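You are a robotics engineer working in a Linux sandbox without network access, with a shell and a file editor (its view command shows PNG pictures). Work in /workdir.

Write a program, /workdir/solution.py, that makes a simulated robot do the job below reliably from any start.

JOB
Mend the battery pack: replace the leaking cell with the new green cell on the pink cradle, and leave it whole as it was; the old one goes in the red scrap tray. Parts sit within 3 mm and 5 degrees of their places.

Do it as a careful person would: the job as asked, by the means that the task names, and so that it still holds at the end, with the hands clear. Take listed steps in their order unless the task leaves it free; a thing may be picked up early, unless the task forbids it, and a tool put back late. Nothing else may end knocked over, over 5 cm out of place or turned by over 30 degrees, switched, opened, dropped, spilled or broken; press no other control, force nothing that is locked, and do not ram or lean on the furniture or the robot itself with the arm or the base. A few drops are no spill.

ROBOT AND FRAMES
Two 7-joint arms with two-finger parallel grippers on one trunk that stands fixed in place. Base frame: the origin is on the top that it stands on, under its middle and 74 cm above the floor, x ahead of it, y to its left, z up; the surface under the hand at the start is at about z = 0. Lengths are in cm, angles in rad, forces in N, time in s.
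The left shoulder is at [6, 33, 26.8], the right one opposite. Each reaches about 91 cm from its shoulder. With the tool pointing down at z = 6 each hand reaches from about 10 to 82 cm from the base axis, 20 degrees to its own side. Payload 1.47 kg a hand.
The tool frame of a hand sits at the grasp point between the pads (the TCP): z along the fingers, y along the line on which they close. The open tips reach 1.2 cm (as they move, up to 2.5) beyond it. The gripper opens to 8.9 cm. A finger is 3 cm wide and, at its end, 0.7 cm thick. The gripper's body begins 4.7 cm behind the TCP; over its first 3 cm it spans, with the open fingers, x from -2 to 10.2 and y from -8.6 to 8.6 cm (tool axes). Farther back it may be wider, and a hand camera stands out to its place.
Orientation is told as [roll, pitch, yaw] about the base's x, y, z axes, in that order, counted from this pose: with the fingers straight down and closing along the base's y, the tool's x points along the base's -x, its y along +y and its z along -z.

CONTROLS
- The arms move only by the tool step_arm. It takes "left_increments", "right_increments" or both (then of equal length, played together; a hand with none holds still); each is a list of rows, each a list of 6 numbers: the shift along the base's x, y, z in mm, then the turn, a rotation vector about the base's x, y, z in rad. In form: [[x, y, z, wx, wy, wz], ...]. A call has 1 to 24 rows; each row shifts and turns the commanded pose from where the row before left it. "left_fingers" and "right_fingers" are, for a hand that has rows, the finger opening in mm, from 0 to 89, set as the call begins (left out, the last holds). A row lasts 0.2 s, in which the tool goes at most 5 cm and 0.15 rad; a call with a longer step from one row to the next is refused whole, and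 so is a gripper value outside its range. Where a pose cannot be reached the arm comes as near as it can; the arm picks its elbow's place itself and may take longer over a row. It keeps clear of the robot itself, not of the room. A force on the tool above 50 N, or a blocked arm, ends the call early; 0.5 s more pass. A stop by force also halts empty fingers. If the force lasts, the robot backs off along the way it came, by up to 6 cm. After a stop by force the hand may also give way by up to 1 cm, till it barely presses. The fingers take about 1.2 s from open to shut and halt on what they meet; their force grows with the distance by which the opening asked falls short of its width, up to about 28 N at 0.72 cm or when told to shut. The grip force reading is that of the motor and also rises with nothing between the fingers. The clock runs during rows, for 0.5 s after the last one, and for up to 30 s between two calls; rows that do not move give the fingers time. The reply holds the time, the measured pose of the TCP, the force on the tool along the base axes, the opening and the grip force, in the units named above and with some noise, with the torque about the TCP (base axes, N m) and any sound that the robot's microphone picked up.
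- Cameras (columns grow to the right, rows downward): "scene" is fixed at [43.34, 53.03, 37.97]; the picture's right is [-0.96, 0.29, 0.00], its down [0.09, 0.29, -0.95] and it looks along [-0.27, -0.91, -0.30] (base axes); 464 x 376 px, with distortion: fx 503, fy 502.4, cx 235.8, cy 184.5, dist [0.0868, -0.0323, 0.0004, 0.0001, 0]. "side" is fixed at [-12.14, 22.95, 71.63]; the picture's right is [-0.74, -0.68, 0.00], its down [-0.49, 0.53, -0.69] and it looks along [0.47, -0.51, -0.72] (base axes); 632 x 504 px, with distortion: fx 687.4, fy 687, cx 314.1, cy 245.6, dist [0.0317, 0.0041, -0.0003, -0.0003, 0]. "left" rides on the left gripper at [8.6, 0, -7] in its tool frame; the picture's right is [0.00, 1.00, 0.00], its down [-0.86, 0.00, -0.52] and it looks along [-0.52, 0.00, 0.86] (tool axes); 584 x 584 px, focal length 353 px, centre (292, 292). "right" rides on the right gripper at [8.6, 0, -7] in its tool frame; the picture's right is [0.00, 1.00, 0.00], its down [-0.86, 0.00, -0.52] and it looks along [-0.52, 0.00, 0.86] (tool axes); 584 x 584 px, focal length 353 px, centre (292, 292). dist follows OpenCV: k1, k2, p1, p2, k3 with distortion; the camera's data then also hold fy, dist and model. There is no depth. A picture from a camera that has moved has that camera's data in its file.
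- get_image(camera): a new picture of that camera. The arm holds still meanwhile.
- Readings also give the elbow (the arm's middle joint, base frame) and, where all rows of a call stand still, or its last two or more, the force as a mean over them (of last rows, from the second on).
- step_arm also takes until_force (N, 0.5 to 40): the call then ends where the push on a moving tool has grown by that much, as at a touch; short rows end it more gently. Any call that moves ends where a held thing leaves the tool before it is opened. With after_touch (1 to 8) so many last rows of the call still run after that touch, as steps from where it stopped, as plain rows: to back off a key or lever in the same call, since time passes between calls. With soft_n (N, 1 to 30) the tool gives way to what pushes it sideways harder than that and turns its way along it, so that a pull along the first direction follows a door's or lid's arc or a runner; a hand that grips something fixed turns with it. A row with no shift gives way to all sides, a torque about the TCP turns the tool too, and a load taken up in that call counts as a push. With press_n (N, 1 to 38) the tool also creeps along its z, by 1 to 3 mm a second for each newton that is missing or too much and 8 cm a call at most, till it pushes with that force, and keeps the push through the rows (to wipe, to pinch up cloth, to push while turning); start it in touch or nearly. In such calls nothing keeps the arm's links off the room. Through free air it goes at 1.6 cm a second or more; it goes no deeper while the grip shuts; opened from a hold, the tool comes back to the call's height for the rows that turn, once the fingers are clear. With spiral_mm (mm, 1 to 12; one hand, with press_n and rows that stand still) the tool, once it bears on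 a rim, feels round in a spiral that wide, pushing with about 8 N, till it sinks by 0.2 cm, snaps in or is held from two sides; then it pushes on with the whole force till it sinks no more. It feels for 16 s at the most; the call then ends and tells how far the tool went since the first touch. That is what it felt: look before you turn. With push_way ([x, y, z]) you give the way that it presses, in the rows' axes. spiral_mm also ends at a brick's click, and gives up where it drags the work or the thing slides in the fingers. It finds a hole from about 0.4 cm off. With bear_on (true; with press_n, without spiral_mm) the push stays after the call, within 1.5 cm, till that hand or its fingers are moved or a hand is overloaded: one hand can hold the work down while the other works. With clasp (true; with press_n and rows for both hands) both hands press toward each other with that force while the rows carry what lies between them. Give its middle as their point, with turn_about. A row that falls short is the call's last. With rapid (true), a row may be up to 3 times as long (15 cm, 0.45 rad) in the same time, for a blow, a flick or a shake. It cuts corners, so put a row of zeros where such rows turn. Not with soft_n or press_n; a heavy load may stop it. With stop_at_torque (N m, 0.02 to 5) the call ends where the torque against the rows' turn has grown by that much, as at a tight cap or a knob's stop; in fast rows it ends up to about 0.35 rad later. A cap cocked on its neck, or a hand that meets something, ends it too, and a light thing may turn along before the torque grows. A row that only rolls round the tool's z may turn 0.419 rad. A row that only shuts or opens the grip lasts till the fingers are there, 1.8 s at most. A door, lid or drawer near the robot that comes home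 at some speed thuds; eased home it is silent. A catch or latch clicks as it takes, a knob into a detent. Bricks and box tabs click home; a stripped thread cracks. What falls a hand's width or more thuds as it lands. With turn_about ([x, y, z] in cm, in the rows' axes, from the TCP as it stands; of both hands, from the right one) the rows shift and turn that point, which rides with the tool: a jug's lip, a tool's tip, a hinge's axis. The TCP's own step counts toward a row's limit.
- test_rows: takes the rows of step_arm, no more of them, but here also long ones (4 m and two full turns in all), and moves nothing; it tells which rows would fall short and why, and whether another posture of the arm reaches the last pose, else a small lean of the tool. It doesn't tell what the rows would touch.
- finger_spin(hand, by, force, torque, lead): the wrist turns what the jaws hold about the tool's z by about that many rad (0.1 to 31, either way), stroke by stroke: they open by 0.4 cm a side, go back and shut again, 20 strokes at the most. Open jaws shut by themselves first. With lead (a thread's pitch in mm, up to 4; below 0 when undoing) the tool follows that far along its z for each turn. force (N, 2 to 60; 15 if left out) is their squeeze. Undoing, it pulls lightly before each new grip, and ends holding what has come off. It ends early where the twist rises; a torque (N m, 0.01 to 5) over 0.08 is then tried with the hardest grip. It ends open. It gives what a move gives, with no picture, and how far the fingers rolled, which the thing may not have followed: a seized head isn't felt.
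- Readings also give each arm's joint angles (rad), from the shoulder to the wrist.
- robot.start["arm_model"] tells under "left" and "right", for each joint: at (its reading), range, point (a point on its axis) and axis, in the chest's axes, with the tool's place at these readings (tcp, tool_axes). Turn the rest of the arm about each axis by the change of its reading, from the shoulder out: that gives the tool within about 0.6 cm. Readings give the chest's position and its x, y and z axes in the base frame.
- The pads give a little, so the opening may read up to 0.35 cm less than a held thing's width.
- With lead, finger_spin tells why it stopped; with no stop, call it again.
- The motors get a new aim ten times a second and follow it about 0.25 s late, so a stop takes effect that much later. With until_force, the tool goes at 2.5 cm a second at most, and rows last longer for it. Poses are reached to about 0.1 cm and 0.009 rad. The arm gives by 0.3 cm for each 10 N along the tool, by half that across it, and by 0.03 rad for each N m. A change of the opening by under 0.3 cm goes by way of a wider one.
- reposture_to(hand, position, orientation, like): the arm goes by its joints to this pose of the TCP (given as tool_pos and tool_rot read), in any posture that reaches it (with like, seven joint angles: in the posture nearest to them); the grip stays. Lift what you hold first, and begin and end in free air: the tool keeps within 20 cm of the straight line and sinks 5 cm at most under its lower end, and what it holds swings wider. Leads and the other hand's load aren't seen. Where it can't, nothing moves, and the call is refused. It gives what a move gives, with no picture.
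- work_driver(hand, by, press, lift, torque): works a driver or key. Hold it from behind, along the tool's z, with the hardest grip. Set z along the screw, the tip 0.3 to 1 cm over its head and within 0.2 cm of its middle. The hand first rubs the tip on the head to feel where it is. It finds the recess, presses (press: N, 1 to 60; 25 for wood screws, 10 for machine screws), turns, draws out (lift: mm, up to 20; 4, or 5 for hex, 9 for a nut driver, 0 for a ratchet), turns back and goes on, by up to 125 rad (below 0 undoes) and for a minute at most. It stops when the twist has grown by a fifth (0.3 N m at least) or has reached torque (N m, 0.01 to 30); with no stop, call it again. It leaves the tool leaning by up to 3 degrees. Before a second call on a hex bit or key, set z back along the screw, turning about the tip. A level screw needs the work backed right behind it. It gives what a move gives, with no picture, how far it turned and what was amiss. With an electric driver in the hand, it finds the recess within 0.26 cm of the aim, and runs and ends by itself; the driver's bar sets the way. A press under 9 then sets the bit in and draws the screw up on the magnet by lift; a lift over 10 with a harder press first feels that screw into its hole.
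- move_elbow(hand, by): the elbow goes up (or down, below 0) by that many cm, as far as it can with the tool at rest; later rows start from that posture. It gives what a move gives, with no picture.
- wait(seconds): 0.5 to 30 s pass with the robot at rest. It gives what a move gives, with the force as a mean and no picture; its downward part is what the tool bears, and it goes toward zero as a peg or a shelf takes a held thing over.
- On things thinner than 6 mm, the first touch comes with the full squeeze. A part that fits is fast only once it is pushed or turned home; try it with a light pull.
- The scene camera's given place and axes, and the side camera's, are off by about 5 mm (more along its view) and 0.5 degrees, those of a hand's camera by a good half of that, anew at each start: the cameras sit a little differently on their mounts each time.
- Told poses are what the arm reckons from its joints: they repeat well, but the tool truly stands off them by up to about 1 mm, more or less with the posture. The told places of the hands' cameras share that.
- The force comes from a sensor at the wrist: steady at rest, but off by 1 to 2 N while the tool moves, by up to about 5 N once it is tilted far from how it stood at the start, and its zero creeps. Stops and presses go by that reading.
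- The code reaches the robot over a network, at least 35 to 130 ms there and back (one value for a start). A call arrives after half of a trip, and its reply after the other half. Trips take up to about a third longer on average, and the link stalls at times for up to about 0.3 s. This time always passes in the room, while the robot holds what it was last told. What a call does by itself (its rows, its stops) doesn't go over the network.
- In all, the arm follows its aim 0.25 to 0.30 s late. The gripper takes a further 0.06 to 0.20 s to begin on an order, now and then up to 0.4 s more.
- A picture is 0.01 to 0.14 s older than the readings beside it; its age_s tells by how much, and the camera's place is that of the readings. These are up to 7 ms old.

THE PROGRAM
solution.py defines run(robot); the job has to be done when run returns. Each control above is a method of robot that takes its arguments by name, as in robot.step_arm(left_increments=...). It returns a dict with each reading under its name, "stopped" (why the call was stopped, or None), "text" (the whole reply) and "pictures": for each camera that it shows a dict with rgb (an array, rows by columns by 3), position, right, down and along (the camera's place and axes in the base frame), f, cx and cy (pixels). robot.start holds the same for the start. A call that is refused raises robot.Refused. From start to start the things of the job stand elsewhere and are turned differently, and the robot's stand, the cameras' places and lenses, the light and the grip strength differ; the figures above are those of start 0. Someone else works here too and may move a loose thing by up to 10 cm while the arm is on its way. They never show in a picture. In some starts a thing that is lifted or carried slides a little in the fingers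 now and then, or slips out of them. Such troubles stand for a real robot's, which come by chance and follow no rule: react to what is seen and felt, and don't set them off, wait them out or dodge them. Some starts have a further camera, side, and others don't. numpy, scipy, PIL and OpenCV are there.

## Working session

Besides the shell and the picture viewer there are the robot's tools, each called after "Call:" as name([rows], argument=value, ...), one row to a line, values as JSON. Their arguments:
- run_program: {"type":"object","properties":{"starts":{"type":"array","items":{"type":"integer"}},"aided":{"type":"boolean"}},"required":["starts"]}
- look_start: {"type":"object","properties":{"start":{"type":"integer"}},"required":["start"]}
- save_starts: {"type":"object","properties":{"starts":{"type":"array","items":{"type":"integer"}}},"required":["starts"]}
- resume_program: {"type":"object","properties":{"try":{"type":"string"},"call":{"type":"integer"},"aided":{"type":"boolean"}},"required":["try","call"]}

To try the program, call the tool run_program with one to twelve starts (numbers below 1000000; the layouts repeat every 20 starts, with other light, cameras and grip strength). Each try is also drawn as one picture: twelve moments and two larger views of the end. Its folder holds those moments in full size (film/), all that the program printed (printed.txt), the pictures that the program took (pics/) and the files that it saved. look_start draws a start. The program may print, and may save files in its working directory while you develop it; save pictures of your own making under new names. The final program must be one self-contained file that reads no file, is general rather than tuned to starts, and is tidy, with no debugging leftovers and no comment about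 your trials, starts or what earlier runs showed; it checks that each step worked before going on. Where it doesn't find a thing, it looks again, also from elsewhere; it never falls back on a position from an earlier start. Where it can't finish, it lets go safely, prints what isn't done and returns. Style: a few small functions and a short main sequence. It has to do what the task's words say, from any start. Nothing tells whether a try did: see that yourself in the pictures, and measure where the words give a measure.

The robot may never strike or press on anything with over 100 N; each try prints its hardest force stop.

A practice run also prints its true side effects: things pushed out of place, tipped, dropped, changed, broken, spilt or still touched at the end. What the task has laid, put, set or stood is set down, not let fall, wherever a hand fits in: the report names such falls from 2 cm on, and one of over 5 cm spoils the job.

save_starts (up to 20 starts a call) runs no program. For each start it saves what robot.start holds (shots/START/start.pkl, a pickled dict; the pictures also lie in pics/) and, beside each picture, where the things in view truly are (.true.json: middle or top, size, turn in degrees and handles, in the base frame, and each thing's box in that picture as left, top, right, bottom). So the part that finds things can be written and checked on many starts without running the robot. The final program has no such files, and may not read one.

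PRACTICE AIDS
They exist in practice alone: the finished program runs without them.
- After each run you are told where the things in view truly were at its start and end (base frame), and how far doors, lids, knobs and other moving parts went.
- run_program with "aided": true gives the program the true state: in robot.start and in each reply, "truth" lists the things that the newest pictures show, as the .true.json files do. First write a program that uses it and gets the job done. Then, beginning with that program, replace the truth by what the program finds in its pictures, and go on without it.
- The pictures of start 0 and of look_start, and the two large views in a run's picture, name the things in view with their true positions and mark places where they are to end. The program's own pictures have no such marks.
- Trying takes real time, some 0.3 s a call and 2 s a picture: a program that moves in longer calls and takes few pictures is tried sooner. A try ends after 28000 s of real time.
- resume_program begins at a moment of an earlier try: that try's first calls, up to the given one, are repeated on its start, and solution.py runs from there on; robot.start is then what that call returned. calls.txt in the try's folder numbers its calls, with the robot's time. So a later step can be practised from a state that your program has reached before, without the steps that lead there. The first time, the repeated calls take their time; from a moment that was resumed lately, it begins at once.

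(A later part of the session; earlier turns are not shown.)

Call:
run_program(starts=[10909,11010,12111,13212,14313,15414,16515,17616,18717,19818,20919])

```text
start 10909: the program ran to its end; ended at 347 s after 299 calls; force stops 0; side effects: none; picture: runs/025_start10909/film.png
truly, at the start (base frame, cm): green cell middle [8.8, -9.9, 0.9], turned 23.0 degrees; battery pack lid middle [18.3, -16.0, 2.2], turned -90.0 degrees; scrap top [19.8, -38.2, 0.4], turned 0.0 degrees; copier memory module middle [34.3, 10.9, 2.3], turned -90.0 degrees; battery leaflet middle [44.7, -22.0, 13.3], turned -74.0 degrees; copier memory module middle [34.3, 14.9, 2.3], turned -90.0 degrees; black power module middle [24.8, 12.4, 2.7], turned -90.0 degrees; square case fan middle [34.3, 19.9, 3.4], turned -90.0 degrees; parts rack middle [27.3, 15.4, 0.9], turned -90.0 degrees; pink cradle middle [18.3, 1.2, 0.5], turned 0.0 degrees; knurled thumb nut middle [17.8, 10.2, 2.4], turned 90.0 degrees; battery pack shell middle [18.3, -17.3, 1.5], turned -90.0 degrees; red scrap tray middle [19.8, -38.2, 1.1], turned 0.0 degrees
truly, at the end (base frame, cm): green cell middle [16.7, -16.1, 1.2], turned -90.0 degrees; battery pack lid middle [18.3, -16.1, 2.2], turned -91.0 degrees; leaking cell middle [19.8, -38.2, 1.3], turned 0.0 degrees; scrap top [19.8, -38.2, 0.4], turned 0.0 degrees; battery leaflet middle [44.7, -22.0, 13.3], turned -74.0 degrees; battery pack shell middle [18.3, -17.4, 1.5], turned -90.0 degrees; red scrap tray middle [19.8, -38.2, 1.1], turned 0.0 degrees; pink cradle middle [18.3, 1.2, 0.5], turned 0.0 degrees; knurled thumb nut middle [17.8, 10.2, 2.4], turned 90.0 degrees; copier memory module middle [34.3, 10.9, 2.3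], turned -90.0 degrees; black power module middle [24.8, 12.4, 2.7], turned -90.0 degrees
The pack is mended.

start 11010: the program ran to its end; ended at 323 s after 295 calls; force stops 0; side effects: none; picture: runs/025_start11010/film.png
truly, at the start (base frame, cm): green cell middle [34.1, -17.0, 0.9], turned 47.0 degrees; battery pack lid middle [23.3, -16.0, 2.2], turned -90.0 degrees; scrap top [24.8, -38.2, 0.4], turned 0.0 degrees; battery leaflet middle [51.3, -17.6, 13.3], turned -88.0 degrees; copier memory module middle [39.3, 10.9, 2.3], turned -90.0 degrees; copier memory module middle [39.3, 14.9, 2.3], turned -90.0 degrees; black power module middle [29.8, 12.4, 2.7], turned -90.0 degrees; pink cradle middle [23.3, 1.2, 0.5], turned 0.0 degrees; parts rack middle [32.3, 15.4, 0.9], turned -90.0 degrees; battery pack shell middle [23.3, -17.3, 1.5], turned -90.0 degrees; knurled thumb nut middle [22.8, 10.2, 2.4], turned 90.0 degrees; red scrap tray middle [24.8, -38.2, 1.1], turned 0.0 degrees
truly, at the end (base frame, cm): green cell middle [21.6, -16.2, 1.2], turned -89.0 degrees; battery pack lid middle [23.3, -16.2, 2.2], turned -90.0 degrees; leaking cell middle [24.8, -38.2, 1.3], turned 0.0 degrees; scrap top [24.8, -38.2, 0.4], turned 0.0 degrees; battery pack shell middle [23.3, -17.5, 1.5], turned -90.0 degrees; battery leaflet middle [51.3, -17.6, 13.3], turned -88.0 degrees; red scrap tray middle [24.8, -38.2, 1.1], turned 0.0 degrees; pink cradle middle [23.3, 1.2, 0.5], turned 0.0 degrees; knurled thumb nut middle [22.8, 10.2, 2.4], turned 90.0 degrees; black power module middle [29.8, 12.4, 2.7], turned -90.0 degrees; copier memory module middle [39.3, 10.9, 2.3], turned -90.0 degrees
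The pack is mended.

start 12111: the program ran to its end; ended at 323 s after 289 calls; force stops 0; side effects: none; picture: runs/025_start12111/film.png
truly, at the start (base frame, cm): green cell middle [38.6, -11.8, 0.9], turned -177.0 degrees; battery pack lid middle [28.3, -16.0, 2.2], turned -90.0 degrees; scrap top [18.6, -20.7, 0.4], turned 92.0 degrees; copier memory module middle [44.3, 10.9, 2.3], turned -90.0 degrees; battery leaflet middle [60.0, -17.2, 13.3], turned -94.0 degrees; copier memory module middle [44.3, 14.9, 2.3], turned -90.0 degrees; black power module middle [34.8, 12.4, 2.7], turned -90.0 degrees; square case fan middle [44.3, 19.9, 3.4], turned -90.0 degrees; parts rack middle [37.3, 15.4, 0.9], turned -90.0 degrees; pink cradle middle [28.3, 1.2, 0.5], turned 0.0 degrees; knurled thumb nut middle [27.8, 10.2, 2.4], turned 90.0 degrees; gold heat sink middle [34.8, 19.4, 2.8], turned -90.0 degrees; red scrap tray middle [18.6, -20.7, 1.1], turned 92.0 degrees; battery pack shell middle [28.3, -17.3, 1.5], turned -90.0 degrees
truly, at the end (base frame, cm): green cell middle [26.7, -16.0, 1.2], turned -90.0 degrees; battery pack lid middle [28.4, -16.0, 2.2], turned -90.0 degrees; leaking cell middle [18.7, -20.8, 1.3], turned -91.0 degrees; scrap top [18.6, -20.7, 0.4], turned 92.0 degrees; battery pack shell middle [28.4, -17.3, 1.5], turned -90.0 degrees; red scrap tray middle [18.6, -20.7, 1.1], turned 92.0 degrees; pink cradle middle [28.3, 1.2, 0.5], turned 0.0 degrees; battery leaflet middle [60.0, -17.2, 13.3], turned -94.0 degrees; knurled thumb nut middle [27.8, 10.2, 2.4], turned 90.0 degrees; black power module middle [34.8, 12.4, 2.7], turned -90.0 degrees
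The pack is mended.

start 13212: the program ran to its end; ended at 328 s after 288 calls; force stops 0; side effects: none; picture: runs/025_start13212/film.png
truly, at the start (base frame, cm): green cell middle [18.0, -6.3, 0.9], turned 62.0 degrees; battery pack lid middle [28.3, -11.0, 2.2], turned -90.0 degrees; scrap top [29.8, -33.2, 0.4], turned 0.0 degrees; red scrap tray middle [29.8, -33.2, 1.1], turned 0.0 degrees; battery leaflet middle [56.4, -21.7, 13.3], turned -104.0 degrees; copier memory module middle [44.3, 15.9, 2.3], turned -90.0 degrees; copier memory module middle [44.3, 19.9, 2.3], turned -90.0 degrees; black power module middle [34.8, 17.4, 2.7], turned -90.0 degrees; pink cradle middle [28.3, 6.2, 0.5], turned 0.0 degrees; battery pack shell middle [28.3, -12.3, 1.5], turned -90.0 degrees; knurled thumb nut middle [27.8, 15.2, 2.4], turned 90.0 degrees; square case fan middle [44.3, 24.9, 3.4], turned -90.0 degrees; parts rack middle [37.3, 20.4, 0.9], turned -90.0 degrees; gold heat sink middle [34.8, 24.4, 2.8], turned -90.0 degrees; knurled thumb nut middle [27.8, 20.7, 2.4], turned 90.0 degrees; purple boot stick middle [27.8, 25.4, 3.3], turned -90.0 degrees
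truly, at the end (base frame, cm): green cell middle [26.7, -11.1, 1.2], turned -90.0 degrees; battery pack lid middle [28.3, -11.1, 2.2], turned -90.0 degrees; leaking cell middle [29.7, -33.0, 1.3], turned -90.0 degrees; scrap top [29.8, -33.2, 0.4], turned 0.0 degrees; battery pack shell middle [28.3, -12.4, 1.5], turned -90.0 degrees; red scrap tray middle [29.8, -33.2, 1.1], turned 0.0 degrees; battery leaflet middle [56.4, -21.7, 13.3], turned -104.0 degrees; pink cradle middle [28.3, 6.2, 0.5], turned 0.0 degrees
The pack is mended.

start 14313: the program ran to its end; ended at 325 s after 295 calls; force stops 0; side effects: none; picture: runs/025_start14313/film.png
truly, at the start (base frame, cm): green cell middle [36.4, -17.8, 0.9], turned -170.0 degrees; battery pack lid middle [23.3, -16.0, 2.2], turned -90.0 degrees; scrap top [24.8, -38.2, 0.4], turned 0.0 degrees; red scrap tray middle [24.8, -38.2, 1.1], turned 0.0 degrees; battery pack shell middle [23.3, -17.3, 1.5], turned -90.0 degrees; battery leaflet middle [54.3, -24.0, 13.3], turned -92.0 degrees; copier memory module middle [39.3, 10.9, 2.3], turned -90.0 degrees; pink cradle middle [23.3, 1.2, 0.5], turned 0.0 degrees; black power module middle [29.8, 12.4, 2.7], turned -90.0 degrees; copier memory module middle [39.3, 14.9, 2.3], turned -90.0 degrees; parts rack middle [32.3, 15.4, 0.9], turned -90.0 degrees; square case fan middle [39.3, 19.9, 3.4], turned -90.0 degrees; gold heat sink middle [29.8, 19.4, 2.8], turned -90.0 degrees
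truly, at the end (base frame, cm): green cell middle [21.7, -16.0, 1.2], turned -90.0 degrees; battery pack lid middle [23.3, -16.0, 2.2], turned -90.0 degrees; leaking cell middle [24.8, -38.2, 1.3], turned 0.0 degrees; scrap top [24.8, -38.2, 0.4], turned 0.0 degrees; battery pack shell middle [23.3, -17.3, 1.5], turned -90.0 degrees; red scrap tray middle [24.8, -38.2, 1.1], turned 0.0 degrees; battery leaflet middle [54.3, -24.0, 13.3], turned -92.0 degrees; pink cradle middle [23.3, 1.2, 0.5], turned 0.0 degrees; knurled thumb nut middle [22.8, 10.2, 2.4], turned 90.0 degrees; black power module middle [29.8, 12.4, 2.7], turned -90.0 degrees; copier memory module middle [39.3, 10.9, 2.3], turned -90.0 degrees
The pack is mended.

start 15414: the program ran to its end; ended at 338 s after 305 calls; force stops 0; side effects: none; picture: runs/025_start15414/film.png
truly, at the start (base frame, cm): green cell middle [2.0, -15.8, 0.9], turned -34.0 degrees; battery pack lid middle [18.3, -16.0, 2.2], turned -90.0 degrees; scrap top [19.8, -38.2, 0.4], turned 0.0 degrees; battery leaflet middle [41.1, -25.6, 13.3], turned -85.0 degrees; red scrap tray middle [19.8, -38.2, 1.1], turned 0.0 degrees; square case fan middle [34.3, 19.9, 3.4], turned -90.0 degrees; black power module middle [24.8, 12.4, 2.7], turned -90.0 degrees; parts rack middle [27.3, 15.4, 0.9], turned -90.0 degrees; pink cradle middle [18.3, 1.2, 0.5], turned 0.0 degrees; battery pack shell middle [18.3, -17.3, 1.5], turned -90.0 degrees; knurled thumb nut middle [17.8, 10.2, 2.4], turned 90.0 degrees; knurled thumb nut middle [17.8, 15.7, 2.4], turned 90.0 degrees
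truly, at the end (base frame, cm): green cell middle [16.6, -16.0, 1.2], turned -90.0 degrees; battery pack lid middle [18.2, -15.9, 2.2], turned -90.0 degrees; leaking cell middle [19.8, -38.4, 1.3], turned 0.0 degrees; scrap top [19.8, -38.2, 0.4], turned 0.0 degrees; battery leaflet middle [41.1, -25.6, 13.3], turned -85.0 degrees; battery pack shell middle [18.2, -17.2, 1.5], turned -90.0 degrees; red scrap tray middle [19.8, -38.2, 1.1], turned 0.0 degrees; pink cradle middle [18.3, 1.2, 0.5], turned 0.0 degrees; knurled thumb nut middle [17.8, 10.2, 2.4], turned 90.0 degrees; copier memory module middle [34.3, 10.9, 2.3], turned -90.0 degrees; black power module middle [24.8, 12.4, 2.7], turned -90.0 degrees
The pack is mended.

start 16515: the program ran to its end; ended at 337 s after 296 calls; force stops 0; side effects: none; picture: runs/025_start16515/film.png
truly, at the start (base frame, cm): green cell middle [18.1, 3.3, 0.9], turned -3.0 degrees; battery pack lid middle [28.3, -11.0, 2.2], turned -90.0 degrees; scrap top [29.8, -33.2, 0.4], turned 0.0 degrees; copier memory module middle [44.3, 15.9, 2.3], turned -90.0 degrees; battery leaflet middle [53.6, -25.1, 13.3], turned -80.0 degrees; copier memory module middle [44.3, 19.9, 2.3], turned -90.0 degrees; black power module middle [34.8, 17.4, 2.7], turned -90.0 degrees; red scrap tray middle [29.8, -33.2, 1.1], turned 0.0 degrees; pink cradle middle [28.3, 6.2, 0.5], turned 0.0 degrees; battery pack shell middle [28.3, -12.3, 1.5], turned -90.0 degrees; knurled thumb nut middle [27.8, 15.2, 2.4], turned 90.0 degrees; square case fan middle [44.3, 24.9, 3.4], turned -90.0 degrees; parts rack middle [37.3, 20.4, 0.9], turned -90.0 degrees; gold heat sink middle [34.8, 24.4, 2.8], turned -90.0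 degrees
truly, at the end (base frame, cm): green cell middle [26.6, -11.0, 1.2], turned -90.0 degrees; battery pack lid middle [28.3, -11.0, 2.2], turned -90.0 degrees; leaking cell middle [29.8, -33.2, 1.3], turned -90.0 degrees; scrap top [29.8, -33.2, 0.4], turned 0.0 degrees; battery pack shell middle [28.3, -12.3, 1.5], turned -90.0 degrees; red scrap tray middle [29.8, -33.2, 1.1], turned 0.0 degrees; battery leaflet middle [53.6, -25.1, 13.3], turned -80.0 degrees; pink cradle middle [28.3, 6.2, 0.5], turned 0.0 degrees
The pack is mended.

start 17616: the program ran to its end; ended at 333 s after 304 calls; force stops 0; side effects: none; picture: runs/025_start17616/film.png
truly, at the start (base frame, cm): green cell middle [15.0, -4.7, 0.9], turned 42.0 degrees; battery pack lid middle [28.3, -11.0, 2.2], turned -90.0 degrees; scrap top [29.8, -33.2, 0.4], turned 0.0 degrees; battery leaflet middle [56.8, -12.6, 13.3], turned -73.0 degrees; copier memory module middle [44.3, 15.9, 2.3], turned -90.0 degrees; red scrap tray middle [29.8, -33.2, 1.1], turned 0.0 degrees; battery pack shell middle [28.3, -12.3, 1.5], turned -90.0 degrees; pink cradle middle [28.3, 6.2, 0.5], turned 0.0 degrees; copier memory module middle [44.3, 19.9, 2.3], turned -90.0 degrees; black power module middle [34.8, 17.4, 2.7], turned -90.0 degrees; knurled thumb nut middle [27.8, 15.2, 2.4], turned 90.0 degrees; parts rack middle [37.3, 20.4, 0.9], turned -90.0 degrees; square case fan middle [44.3, 24.9, 3.4], turned -90.0 degrees; gold heat sink middle [34.8, 24.4, 2.8], turned -90.0 degrees; knurled thumb nut middle [27.8, 20.7, 2.4], turned 90.0 degrees; purple boot stick middle [27.8, 25.4, 3.3], turned -90.0 degrees
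truly, at the end (base frame, cm): green cell middle [26.6, -10.9, 1.2], turned -90.0 degrees; battery pack lid middle [28.4, -10.9, 2.2], turned -90.0 degrees; leaking cell middle [29.8, -33.2, 1.3], turned -90.0 degrees; scrap top [29.8, -33.2, 0.4], turned 0.0 degrees; battery pack shell middle [28.4, -12.2, 1.5], turned -90.0 degrees; red scrap tray middle [29.8, -33.2, 1.1], turned 0.0 degrees; battery leaflet middle [56.8, -12.6, 13.3], turned -73.0 degrees; pink cradle middle [28.3, 6.2, 0.5], turned 0.0 degrees
The pack is mended.

start 18717: the program ran to its end; ended at 396 s after 356 calls; force stops 0; side effects: none; picture: runs/025_start18717/film.png
truly, at the start (base frame, cm): green cell middle [7.8, -12.2, 0.9], turned 3.0 degrees; battery pack lid middle [28.3, -11.0, 2.2], turned -90.0 degrees; scrap top [29.8, -33.2, 0.4], turned 0.0 degrees; battery leaflet middle [53.4, -23.9, 13.3], turned -89.0 degrees; red scrap tray middle [29.8, -33.2, 1.1], turned 0.0 degrees; copier memory module middle [44.3, 15.9, 2.3], turned -90.0 degrees; copier memory module middle [44.3, 19.9, 2.3], turned -90.0 degrees; black power module middle [34.8, 17.4, 2.7], turned -90.0 degrees; pink cradle middle [28.3, 6.2, 0.5], turned 0.0 degrees; battery pack shell middle [28.3, -12.3, 1.5], turned -90.0 degrees; knurled thumb nut middle [27.8, 15.2, 2.4], turned 90.0 degrees; square case fan middle [44.3, 24.9, 3.4], turned -90.0 degrees; parts rack middle [37.3, 20.4, 0.9], turned -90.0 degrees; gold heat sink middle [34.8, 24.4, 2.8], turned -90.0 degrees
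truly, at the end (base frame, cm): green cell middle [26.7, -11.0, 1.2], turned -90.0 degrees; battery pack lid middle [28.4, -11.0, 2.2], turned -90.0 degrees; leaking cell middle [29.9, -33.7, 1.3], turned -90.0 degrees; scrap top [29.8, -33.2, 0.4], turned 0.0 degrees; battery pack shell middle [28.4, -12.3, 1.5], turned -90.0 degrees; red scrap tray middle [29.8, -33.2, 1.1], turned 0.0 degrees; battery leaflet middle [53.4, -23.9, 13.3], turned -89.0 degrees; pink cradle middle [28.3, 6.2, 0.5], turned 0.0 degrees
Setback: the left hand did not get where it should: stopped in row 2 (left hand): the held thing left the tool; the commanded pose is now the measured one
Setback: the left hand did not get where it should: stopped in row 1 (left hand): the held thing left the tool; the commanded pose is now the measured one
The pack is mended.

start 19818: the program ran to its end; ended at 462 s after 408 calls; force stops 0; side effects: none; picture: runs/025_start19818/film.png
truly, at the start (base frame, cm): green cell middle [31.6, 5.1, 0.9], turned -98.0 degrees; battery pack lid middle [23.3, -11.0, 2.2], turned -90.0 degrees; scrap top [24.8, -33.2, 0.4], turned 0.0 degrees; battery leaflet middle [51.4, -14.5, 13.3], turned -74.0 degrees; red scrap tray middle [24.8, -33.2, 1.1], turned 0.0 degrees; copier memory module middle [39.3, 15.9, 2.3], turned -90.0 degrees; battery pack shell middle [23.3, -12.3, 1.5], turned -90.0 degrees; pink cradle middle [23.3, 6.2, 0.5], turned 0.0 degrees; black power module middle [29.8, 17.4, 2.7], turned -90.0 degrees; copier memory module middle [39.3, 19.9, 2.3], turned -90.0 degrees; knurled thumb nut middle [22.8, 15.2, 2.4], turned 90.0 degrees; parts rack middle [32.3, 20.4, 0.9], turned -90.0 degrees; square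 case fan middle [39.3, 24.9, 3.4], turned -90.0 degrees; knurled thumb nut middle [22.8, 20.7, 2.4], turned 90.0 degrees
truly, at the end (base frame, cm): green cell middle [21.6, -11.2, 1.2], turned -91.0 degrees; battery pack lid middle [23.3, -11.1, 2.2], turned -90.0 degrees; leaking cell middle [25.1, -33.3, 1.3], turned -90.0 degrees; scrap top [24.8, -33.2, 0.4], turned 0.0 degrees; battery pack shell middle [23.3, -12.4, 1.5], turned -90.0 degrees; red scrap tray middle [24.8, -33.2, 1.1], turned 0.0 degrees; battery leaflet middle [51.4, -14.5, 13.3], turned -74.0 degrees; pink cradle middle [23.3, 6.2, 0.5], turned 0.0 degrees; knurled thumb nut middle [22.8, 15.2, 2.4], turned 90.0 degrees
Setback: the left hand did not get where it should: stopped in row 12 (left hand): the held thing left the tool; the commanded pose is now the measured one
Setback: the leaking cell lay awkwardly and has to be taken anew
Setback: the leaking cell lay awkwardly and has to be taken anew
Setback: the guard board has slid in the fingers
The pack is mended.

start 20919: the program ran to its end; ended at 318 s after 298 calls; force stops 0; side effects: none; picture: runs/025_start20919/film.png
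truly, at the start (base frame, cm): green cell middle [17.4, -22.9, 0.9], turned -48.0 degrees; battery pack lid middle [28.3, -11.0, 2.2], turned -90.0 degrees; scrap top [29.8, -33.2, 0.4], turned 0.0 degrees; red scrap tray middle [29.8, -33.2, 1.1], turned 0.0 degrees; battery leaflet middle [54.6, -21.5, 13.3], turned -107.0 degrees; copier memory module middle [44.3, 15.9, 2.3], turned -90.0 degrees; copier memory module middle [44.3, 19.9, 2.3], turned -90.0 degrees; black power module middle [34.8, 17.4, 2.7], turned -90.0 degrees; pink cradle middle [28.3, 6.2, 0.5], turned 0.0 degrees; battery pack shell middle [28.3, -12.3, 1.5], turned -90.0 degrees; knurled thumb nut middle [27.8, 15.2, 2.4], turned 90.0 degrees; square case fan middle [44.3, 24.9, 3.4], turned -90.0 degrees; parts rack middle [37.3, 20.4, 0.9], turned -90.0 degrees; gold heat sink middle [34.8, 24.4, 2.8], turned -90.0 degrees; knurled thumb nut middle [27.8, 20.7, 2.4], turned 90.0 degrees; purple boot stick middle [27.8, 25.4, 3.3], turned -90.0 degrees
truly, at the end (base frame, cm): battery pack lid middle [28.2, -11.0, 2.2], turned -90.0 degrees; leaking cell middle [29.9, -33.3, 1.3], turned -90.0 degrees; scrap top [29.8, -33.2, 0.4], turned 0.0 degrees; battery pack shell middle [28.2, -12.3, 1.5], turned -90.0 degrees; red scrap tray middle [29.8, -33.2, 1.1], turned 0.0 degrees; battery leaflet middle [54.6, -21.5, 13.3], turned -107.0 degrees; pink cradle middle [28.3, 6.2, 0.5], turned 0.0 degrees
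The pack is mended.
```

```bash
cd /workdir && cmp core.py solution.py && echo same && wc -l solution.py && ls runs | tail -30 && ls runs/025_start20919 runs/025_start20919/pics runs/025_start20919/film && cat runs/025_start20919/printed.txt
```

```text
same
893 solution.py
021_start89
021_start94
022_start81
022_start82
022_start84
022_start87
022_start88
022_start90
023_start1000
023_start10909
023_start2101
023_start3202
023_start4303
023_start5404
023_start6505
023_start7606
023_start8707
023_start9808
024_start10909
025_start10909
025_start11010
025_start12111
025_start13212
025_start14313
025_start15414
025_start16515
025_start17616
025_start18717
025_start19818
025_start20919
runs/025_start20919:
calls.txt
film
film.png
pics
printed.txt
solution.py

runs/025_start20919/film:
00_0s.png
01_19s.png
02_39s.png
03_57s.png
04_75s.png
05_102s.png
06_124s.png
07_160s.png
08_191s.png
09_224s.png
10_281s.png
11_318s.png

runs/025_start20919/pics:
000_left.json
000_left.png
000_right.json
000_right.png
000_scene.json
000_scene.png
000_side.json
000_side.png
010_left.json
010_left.png
015_left.json
015_left.png
019_left.json
019_left.png
024_left.json
024_left.png
028_left.json
028_left.png
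035_left.json
035_left.png
039_left.json
039_left.png
044_left.json
044_left.png
049_left.json
049_left.png
056_left.json
056_left.png
062_left.json
062_left.png
088_left.json
088_left.png
092_left.json
092_left.png
097_left.json
097_left.png
103_left.json
103_left.png
116_left.json
116_left.png
122_left.json
122_left.png
136_left.json
136_left.png
142_left.json
142_left.png
155_left.json
155_left.png
160_left.json
160_left.png
165_left.json
165_left.png
178_left.json
178_left.png
182_left.json
182_left.png
186_left.json
186_left.png
192_left.json
192_left.png
197_left.json
197_left.png
202_left.json
202_left.png
209_left.json
209_left.png
213_left.json
213_left.png
219_left.json
219_left.png
224_left.json
224_left.png
229_left.json
229_left.png
236_left.json
236_left.png
240_left.json
240_left.png
246_left.json
246_left.png
251_left.json
251_left.png
255_left.json
255_left.png
263_left.json
263_left.png
267_left.json
267_left.png
272_left.json
272_left.png
278_left.json
278_left.png
282_left.json
282_left.png
289_left.json
289_left.png
293_left.json
293_left.png
299_left.json
299_left.png
304_left.json
304_left.png
314_left.json
314_left.png
319_left.json
319_left.png
The pack is mended.
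```

```bash
cd /workdir && sed -n 1,450p solution.py
```

```text
"""Mend the battery pack: open it, swap the leaking cell for the new one and build it up again.

The left hand does the work, guided by its camera; the right hand holds the shell down
while the lid is pulled off. Lengths are in cm, angles in rad, poses are 4 x 4 matrices.
"""
from contextlib import contextmanager, suppress
from dataclasses import dataclass
from itertools import product

import cv2
import numpy as np
from scipy import ndimage
from scipy.optimize import least_squares
from scipy.spatial.transform import Rotation


class Trouble(Exception):
    """A step did not work out."""


class NoWay(Trouble):
    """The hand cannot get to a pose."""


# ------------------------------------------------------------------ geometry

def pose(x=0.0, y=0.0, z=0.0, roll=0.0, pitch=0.0, yaw=0.0):
    frame = np.eye(4)
    frame[:3, :3] = Rotation.from_euler("xyz", [roll, pitch, yaw]).as_matrix()
    frame[:3, 3] = x, y, z
    return frame


def numbers(frame):
    """The arguments of pose() for a frame, with the yaw inside the left wrist's range."""
    roll, pitch, yaw = Rotation.from_matrix(frame[:3, :3]).as_euler("xyz")
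    return np.r_[frame[:3, 3], roll, pitch, (yaw + 1.2) % (2 * np.pi) - 1.2]


def apply(frame, points):
    return np.asarray(points) @ frame[:3, :3].T + frame[:3, 3]


def relative(base, frame):
    return np.linalg.inv(base) @ frame


def apart(a, b):
    """Distance and angle between two poses."""
    gap = relative(a, b)
    return np.linalg.norm(gap[:3, 3]), Rotation.from_matrix(gap[:3, :3]).magnitude()


def near(a, b, distance, angle):
    return np.all(np.less(apart(a, b), (distance, angle)))


def at_height(frame, z):
    return pose(z=z - frame[2, 3]) @ frame


def flat(frame, z):
    return pose(*frame[:2, 3], z, yaw=numbers(frame)[5])


def path(stops, pace=3.5):
    """Poses, one row apart, along straight lines through the stops."""
    frames = [stops[0]]
    for a, b in zip(stops, stops[1:]):
        change = numbers(b) - numbers(a)
        count = int(max(np.linalg.norm(change[:3]) / pace, np.abs(change[3:]).sum() / 0.14)) + 1
        frames += [pose(*numbers(a) + change * (i + 1) / count) for i in range(count)]
    return frames


def rows_along(frames):
    return [np.r_[10 * (b - a)[:3, 3], Rotation.from_matrix(b[:3, :3] @ a[:3, :3].T).as_rotvec()].tolist()
            for a, b in zip(frames, frames[1:])]


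def solid(corners):
    """A convex body, as the function that gives its silhouette from an eye."""
    corners = np.array(corners)
    return lambda eye, project: corners[cv2.convexHull(np.float32(project(corners)), returnPoints=False).ravel()]


def box(length, width, foot, top, x=0.0):
    return solid([[x + i * length / 2, j * width / 2, z] for i in (-1, 1) for j in (-1, 1) for z in (foot, top)])


def upright(x, *rings):
    """An upright round body through rings of (radius, height)."""
    return solid([[x + r * np.cos(a), r * np.sin(a), z] for r, z in rings for a in np.arange(16) * np.pi / 8])


def sleeve(start, end, radius=0.9):
    """A cylinder's wall along x, as the function that gives its silhouette from an eye."""
    def silhouette(eye, project):
        spread = np.arccos(radius / max(np.hypot(eye[1], eye[2]), 1.1 * radius))
        angles = np.arctan2(eye[2], eye[1]) + np.linspace(-spread, spread, 11)
        return np.array([[x, radius * np.cos(a), radius * np.sin(a)]
                         for x, arc in ((start, angles), (end, angles[::-1])) for a in arc])
    return silhouette


# ------------------------------------------------------------------ the pack and its parts
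# A part's x runs along the pack, away from the connector; the fingers close along its y.

@dataclass(eq=False)
class Thing:
    name: str
    model: list               # (shape, colour cue) pairs
    length: float
    width: float
    top: float                # height of what is seen of it, over its origin
    grasp: float = 0.0        # height of the tool over its origin
    levels: tuple = (0.0,)    # heights of its origin on the table and in the pack or cradle
    depth: float = 0.0        # how far it sinks into its seat
    sure: float = 0.7         # share of its outline that must be found
    play: float = 0.6         # how far it can slide down in the fingers and still be held
    reversible: bool = False  # looks the same after half a turn
    seat: np.ndarray = None   # its place in the shell
    frame: np.ndarray = None  # where it was last seen or put

    @property
    def askew(self):
        return not np.isclose(self.frame[2, 3], self.levels).any()

    def holds(self, turned=False):
        """Poses of the tool on this thing, the two plain ones first, each with the span between the fingers."""
        places = [(0, 0, self.width), (0, np.pi / 2, self.length)]
        if self.length > 7:
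            places = [(share * self.length, 0, self.width) for share in (0, 0.22, -0.22)]
        tips = self.grasp - finger_reach(self.width)
        for lean, (x, yaw, span), end in product((0, 0.35, -0.35), places, (np.pi, 0) if turned else (0, np.pi)):
            yield pose(x, z=tips + 1.2 * abs(lean), pitch=lean, yaw=yaw + end) @ pose(z=finger_reach(span)), span


def finger_reach(opening):
    """How far the finger tips stand beyond the tool point."""
    return 2.5 - opening ** 2 / 60


SHELL = [(box(21.4, 5.9, 0.2, 0.8), "dark"), (box(2.6, 2.9, 0.2, 1.8, -12.1), "dark"),
         (box(1.24, 2.24, 1.83, 1.83, -12.76), "warm")]
LID = [(box(13.0, 3.63, 2.5, 2.5), "white")]
BOARD = [(box(11.56, 2.18, 0, 0.17), "blue"), (box(3.2, 2.2, 0.6, 0.6), "white"),
         (box(1.1, 1.8, 0.16, 0.6, -5.03), "white")]
CLAMP = [(box(2.0, 5.1, 1.45, 1.45), "white"), (box(2.0, 5.1, 1.15, 1.45), "white"), (upright(0, (0.27, 1.45)), "dark")]
NEW_CELL = [(sleeve(-3.2, 2.35), "green"), (sleeve(2.45, 3.18), "red")]
OLD_CELL = [(sleeve(-3.2, 2.35, 0.91), "warm"), (sleeve(2.45, 3.18, 0.91), "red")]
TRAY = [(box(12.0, 9.0, 1.0, 2.2), "red")]

HALF_TURN = pose(yaw=np.pi)
CELL_SEATS = [pose(x, y, 1.2, yaw=yaw) for x in (-6.9, 0, 6.9) for y, yaw in ((1.7, np.pi), (-1.7, 0))]
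CONNECTOR = pose(-12.8, z=1.8)
PACK_HEIGHT = 3.1  # without the lid
PACK_WEIGHT = 3.7  # N

PROBES = [(0.05, 0), (0.13, 0), (-0.03, 0), (0.05, 0.09), (0.05, -0.09), (0.05, 0), (0.22, 0), (-0.12, 0)]
CARRY = 6.8  # tool height at which the fingers clear everything on the table
LOOKOUTS = [pose(x, y, z, pitch=0.35, yaw=np.pi / 2)
            for x, y, z in ((25, -21, 29), (17, -14, 22), (31, -6, 24), (29, -32, 20))]

# The right arm waits with its shoulder turned back, out of the left arm's way, and its forearm off the wall.
PARK = pose(42, -25, 54, yaw=np.pi / 2)
SHOULDER_AHEAD = [-1.06, -0.24, 0.98, 1.21, 0.23, 2.06, 1.58]
SHOULDER_BACK = [2.08, 0.24, -2.17, 1.21, 0.23, 2.06, 1.58]
REACHING_DOWN = [2.25, 0.7, -2.1, 2.7, 0.55, 1.4, 1.22]

GRID = 0.2
TABLE = np.stack(np.meshgrid(np.arange(-6, 58, GRID), np.arange(-52, 16, GRID), 0, indexing="ij"), -1)[:, :, 0]
ROBOT_FEET = [(0, 0), (6, -33)]
LEFT_SHOULDER = (6, 33)

# ------------------------------------------------------------------ seeing

CUES = {
    "white": lambda r, g, b: np.minimum(np.minimum(r, g), b),
    "dark": lambda r, g, b: -1.5 * np.minimum((g + b) / 2, 0.7),
    "green": lambda r, g, b: 2 * np.maximum(g - np.maximum(r, b), 0),
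    "red": lambda r, g, b: 2 * np.maximum(r + b - 2 * np.maximum(g, b), 0),
    "blue": lambda r, g, b: 3 * np.maximum(b - g, 0),
    "warm": lambda r, g, b: 3 * np.maximum(np.minimum(3 * r - 2 * g, g) - b, 0),
}
LYING = np.array([1, 1, 0, 0, 0, 0.3])  # how freely a fit may change each of the six numbers of a pose
ASKEW = np.array([1, 1, 1, 0.1, 0.1, 0.3])
TIPPED = np.array([1, 1, 1, 0, 0.1, 0.3])
HELD = np.array([1, 0, 0, 0, 0, 0])


class View:
    """A picture of the hand camera, with the place it was taken from."""

    def __init__(self, picture, tool, opening, mount, white):
        self.rgb = cv2.GaussianBlur((picture["rgb"] / white).astype(np.float32), (0, 0), 0.9)
        self.cues = {name: cue(*cv2.split(self.rgb)) for name, cue in CUES.items()}
        self.focal, self.centre = picture["f"], np.array([picture["cx"], picture["cy"]]) - 0.5
        self.tool, self.opening, self.mount = tool, opening, mount

    def project(self, points):
        local = apply(np.linalg.inv(self.tool @ self.mount), points)
        return local[..., :2] / np.maximum(local[..., 2:], 0.5) * self.focal + self.centre

    def eye(self, frame):
        return relative(frame, self.tool @ self.mount)[:3, 3]

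    def sees(self, points):
        """Which points lie in the picture and are not behind the gripper."""
        eye = self.eye(self.tool)
        rays = apply(np.linalg.inv(self.tool), points) - eye
        seen = (np.abs(self.project(points) - self.centre) < self.centre - 4).all(-1)
        for x in (-1.6, 0, 1.6):
            share = (x - eye[0]) / np.maximum(rays[..., 0], 1e-3)
            aside = np.abs(eye[1] + share * rays[..., 1]) - self.opening / 2
            height = eye[2] + share * rays[..., 2]
            finger = (aside > 0.05) & (height > -2.6) & (aside < 1.6 + 3 * np.maximum(height, 0))
            seen &= ~((share < 1) & (finger | (height > 4.2)))
        return seen

    def patch(self, image, frame, length, width):
        """The values of an image over a flat rectangle."""
        grid = np.stack(np.meshgrid(*(np.arange(-side / 2, side / 2, 0.1) for side in (length, width)), 0), -1)
        return sample(image, self.project(apply(frame, grid[:, :, 0])))


def sample(image, pixels):
    return cv2.remap(image, pixels.astype(np.float32), None, cv2.INTER_LINEAR, borderMode=cv2.BORDER_REPLICATE)


def outline(shape, eye, project, most=160):
    """Points spread along a shape's silhouette, and their outward normals in the picture."""
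    loop = shape(eye, project)
    pixels = project(loop)
    sides = np.roll(pixels, -1, 0) - pixels
    lengths = np.linalg.norm(sides, axis=1) + 1e-9
    ends = np.cumsum(lengths)
    count = int(np.clip(ends[-1] / 4, 8, most))
    along = (np.arange(count) + 0.5) * ends[-1] / count
    i = np.searchsorted(ends, along)
    share = ((ends[i] - along) / lengths[i])[:, None]
    outward = np.sign(cv2.contourArea(pixels.astype(np.float32), True)) * np.array([1, -1])
    return share * loop[i] + (1 - share) * np.roll(loop, -1, 0)[i], sides[i, ::-1] * outward / lengths[i, None]


def match_edges(view, model, frame, reach):
    """Rows of (outline point, its normal, the edge along that normal, whether there is one, whether it shows)."""
    steps = np.arange(-reach - 1, reach + 1.1, 0.25)
    found = []
    for shape, cue in model:
        points, normals = outline(shape, view.eye(frame), lambda p: view.project(apply(frame, p)))
        pixels = view.project(apply(frame, points))
        profile = sample(view.cues[cue], pixels[:, None] + steps[:, None] * normals[:, None])
        fall = profile[:, :-8] - profile[:, 8:]
        peak = (fall >= np.roll(fall, 1, 1)) & (fall >= np.roll(fall, -1, 1))
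        best = np.argmax(fall * peak / (1 + (steps[4:-4] / reach) ** 2), axis=1)
        strong = fall[np.arange(len(best)), best] > 0.04
        edges = pixels + steps[4 + best, None] * normals
        seen = view.sees(apply(frame, points))
        found.append(np.c_[points, normals, edges, strong & seen, seen])
    return np.vstack(found)


def edge_errors(view, matches, frame):
    gaps = view.project(apply(frame, matches[:, :3])) - matches[:, 5:7]
    return (gaps * matches[:, 3:5]).sum(1) * matches[:, 7]


def share_found(view, matches, frame):
    return np.sum((np.abs(edge_errors(view, matches, frame)) < 1.3) * matches[:, 7]) / max(matches[:, 8].sum(), 1)


def fit(view, model, frame, freedom=LYING):
    """Move a model onto its edges in the picture; give the share of its outline found, and its pose."""
    for reach in (14, 8, 4, 3):
        matches = match_edges(view, model, frame, reach)
        if matches[:, 8].mean() < 0.6:
            return 0.0, frame
        shift = least_squares(lambda s: np.r_[edge_errors(view, matches, frame @ pose(*s * freedom)), s],
                              np.zeros(6), loss="cauchy", f_scale=reach / 4, max_nfev=8).x
        frame = frame @ pose(*shift * freedom)
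    return share_found(view, matches, frame), frame


def candidates(view, thing, z, count):
    """The likeliest poses at height z, from sliding the thing's outline over a top view of the table."""
    plane = TABLE + [0, 0, z + thing.top]
    pixels, seen, pad = view.project(plane), view.sees(plane), 80
    maps = {cue: np.pad(sample(view.cues[cue], pixels), pad, "edge") for _, cue in thing.model}
    yaws = np.arange(0, 2 * np.pi, np.pi / 30)
    scores = np.zeros((len(yaws), *seen.shape), np.float32)
    for score, yaw in zip(scores, yaws):
        for shape, cue in thing.model:
            def from_above(points):
                return apply(pose(yaw=yaw), points)[:, :2] / GRID + pad
            points, normals = outline(shape, (0, 0, 100), from_above, most=28)
            for point, normal in zip(from_above(points), normals):
                inner, outer = (maps[cue][i:i + seen.shape[0], j:j + seen.shape[1]]
                                for i, j in np.rint([point - 1.8 * normal, point + 1.8 * normal]).astype(int))
                score += np.clip(inner - outer, -0.1, 0.2)
    best, poses = scores.max(0) * seen, []
    for _ in range(count):
        i, j = np.unravel_index(best.argmax(), best.shape)
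        poses.append(pose(*TABLE[i, j, :2], z, yaw=yaws[scores[:, i, j].argmax()]))
        best[distance_from(TABLE[i, j]) < 1.5] = 0
    return poses


def in_line(view, thing, frame, other):
    """Whether two poses of a thing show at the same place in a picture."""
    eye = view.eye(np.eye(4))
    a, b = (apply(each, [0, 0, thing.top]) - eye for each in (frame, other))
    return np.linalg.norm(np.cross(a, b)) < 0.6 * np.linalg.norm(a)


def distance_from(point):
    return np.linalg.norm(TABLE[..., :2] - np.asarray(point)[:2], axis=-1)


def footprint(thing, frame, margin=0.0, fingers=False):
    """The part of the table that a thing takes up, alone or with the fingers beside it."""
    offsets = np.abs(apply(np.linalg.inv(frame), TABLE)[..., :2]) - margin
    beside = (offsets < [1.8, thing.width / 2 + 1.2]).all(-1)
    return (offsets < [thing.length / 2, thing.width / 2]).all(-1) | beside & fingers


def overlaps(area, thing, lying, fingers):
    """Where on the table a thing, turned like this, would reach into an area."""
    kernel = footprint(thing, pose(*TABLE[70, 70]) @ lying, 0.4, fingers)[:141, :141]
    return cv2.filter2D(np.float32(area), -1, np.float32(kernel)) > 0.5


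def map_table(view, pack):
    """Where the mat is bare, where the table is, and how high the leaflet and the robot stand over it."""
    colour = cv2.GaussianBlur(sample(view.rgb, view.project(TABLE)), (0, 0), 1)
    light = colour.mean(-1) + 1e-3
    r, g, b = cv2.split(colour / light[..., None])
    seen, ahead = view.sees(TABLE), TABLE[..., 0] - pack[0, 3]
    mat = seen & (g - r > 0.15) & (b - g > 0) & (b - g < 0.3) & (light > 0.25)
    plain = seen & (np.ptp([r, g, b], axis=0) < 0.17) & (light > 0.4)
    patches, _ = ndimage.label(ndimage.binary_opening(plain & (ahead > 6), iterations=5))
    leaflet = (patches > 0) & (np.bincount(patches.ravel())[patches] * GRID ** 2 > 60)
    heights = 1.4 * GRID * np.cumsum(np.maximum.accumulate(leaflet), axis=0)
    for foot in ROBOT_FEET:
        heights[distance_from(foot) < 7.3] = 14
    return mat, plain & (ahead < 0) & (distance_from(pack[:, 3]) < 24), heights


# ------------------------------------------------------------------ moving

class Hand:
    def __init__(self, robot, side):
        self.robot, self.side, self.reply = robot, side, robot.start

    def read(self, name):
        return self.reply[f"{self.side}_{name}"]

    @property
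    def frame(self):
        return pose(*self.read("tool_pos"), *self.read("tool_rot"))

    def step(self, rows, opening=None, **options):
        """Play rows; tell whether they all ran."""
        if opening is not None:
            options[f"{self.side}_fingers"] = float(np.clip(10 * opening, 0, 89))
        for i in range(0, len(rows), 24):
            self.reply = self.robot.step_arm(**{f"{self.side}_increments": rows[i:i + 24]}, **options)
            if self.reply["stopped"]:
                return False
        return True

    def stay(self, rows=2, opening=None, **options):
        self.step([[0.0] * 6] * rows, opening, **options)

    def move(self, *stops, opening=None, pace=3.5):
        if self.step(rows_along(path([self.frame, *stops], pace)), opening):
            if not near(self.frame, stops[-1], 0.3, 0.03):
                self.step(rows_along(path([self.frame, stops[-1]])))
            if near(self.frame, stops[-1], 0.7, 0.06):
                return
        raise Trouble(f"the {self.side} hand did not get where it should: {self.reply['stopped'] or 'out of reach'}")

    def settle(self, target):
        for _ in range(4):
            gap = (target - self.frame)[:3, 3]
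            if np.linalg.norm(gap * [1, 1, 0.3]) > 0.055:
                self.step([[*10 * gap, 0, 0, 0]])

    def feel(self, target, force=3.0):
        """Go gently to a pose; tell whether something was touched on the way."""
        return not self.step(rows_along(path([self.frame, target], 0.2)), until_force=force)

    def lower(self, z, force=3.0):
        return self.feel(at_height(self.frame, z), force)

    def rise(self, z=CARRY):
        if self.frame[2, 3] < z - 0.2:
            self.move(at_height(self.frame, z), pace=1.0)

    def load(self):
        """The weight that the hand bears, but for the sensor's zero."""
        self.reply = self.robot.wait(seconds=0.6)
        return -self.read("ft_force")[2]

    def reposture(self, target, like):
        place = numbers(target).tolist()
        self.reply = self.robot.reposture_to(hand=self.side, position=place[:3], orientation=place[3:], like=like)
        if self.reply["stopped"]:
            raise Trouble(f"the {self.side} arm is blocked")

    def reaches(self, stops):
        frames = path([self.frame, *stops], 1.2)
        rows = rows_along(frames[:-1:len(frames) // 24 + 1] + frames[-1:])
        return "fall short" not in self.robot.test_rows(**{f"{self.side}_increments": rows})["text"]


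class Bench:
    """The two hands, and what is known of the things before them."""

    def __init__(self, robot):
        self.robot, self.hand, self.helper = robot, Hand(robot, "left"), Hand(robot, "right")
        picture = robot.start["pictures"]["left"]
        camera = np.column_stack([picture[key] for key in ("right", "down", "along", "position")])
        self.mount = relative(self.hand.frame, np.vstack([camera, [0, 0, 0, 1]]))
        self.white = np.full(3, 180.0)
        self.heights, self.mat, self.taken = np.zeros(TABLE.shape[:2]), None, None
        self.held = self.in_hand = self.span = self.found_at = None
        self.shell = Thing("shell", SHELL, 21.6, 5.9, top=1.0, sure=0.45)
        self.tray = Thing("scrap tray", TRAY, 12.0, 9.0, top=2.0, sure=0.55, reversible=True)
        self.lid = Thing("lid", LID, 21.6, 5.9, 2.5, 2.6, (1.0,), 0.85,
                         sure=0.8, play=1.8, reversible=True, seat=pose(z=1.0))
        self.board = Thing("guard board", BOARD, 11.6, 2.2, 0.3, 2.58, (0, 2.5), 0.6, seat=pose(z=2.5))
        self.clamps = [
            Thing(name, CLAMP, 2.0, 5.1, 1.4, 2.85, (0, 1.05), 2.05, reversible=True, seat=pose(x, z=1.05))
            for name, x in (("first cell clamp", -3.45), ("second cell clamp", 3.45))]
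        self.new_cell = Thing("new cell", NEW_CELL, 6.5, 1.8, 0.0, 2.25, (0.9, 1.2), 0.8, sure=0.77)
        self.old_cell = Thing("leaking cell", OLD_CELL, 6.5, 1.8, 0.0, 2.25, (0.9, 1.2), sure=0.58)

    def others(self, thing):
        things = (self.shell, self.tray, self.lid, self.board, *self.clamps, self.new_cell, self.old_cell)
        return [other for other in things if other is not thing and other.frame is not None]

    # Getting about

    @property
    def safe_height(self):
        """The tool height at which a held part clears the pack even if it slides."""
        return max(CARRY, PACK_HEIGHT + self.held.grasp + self.held.play) if self.held else CARRY

    def height_at(self, points):
```

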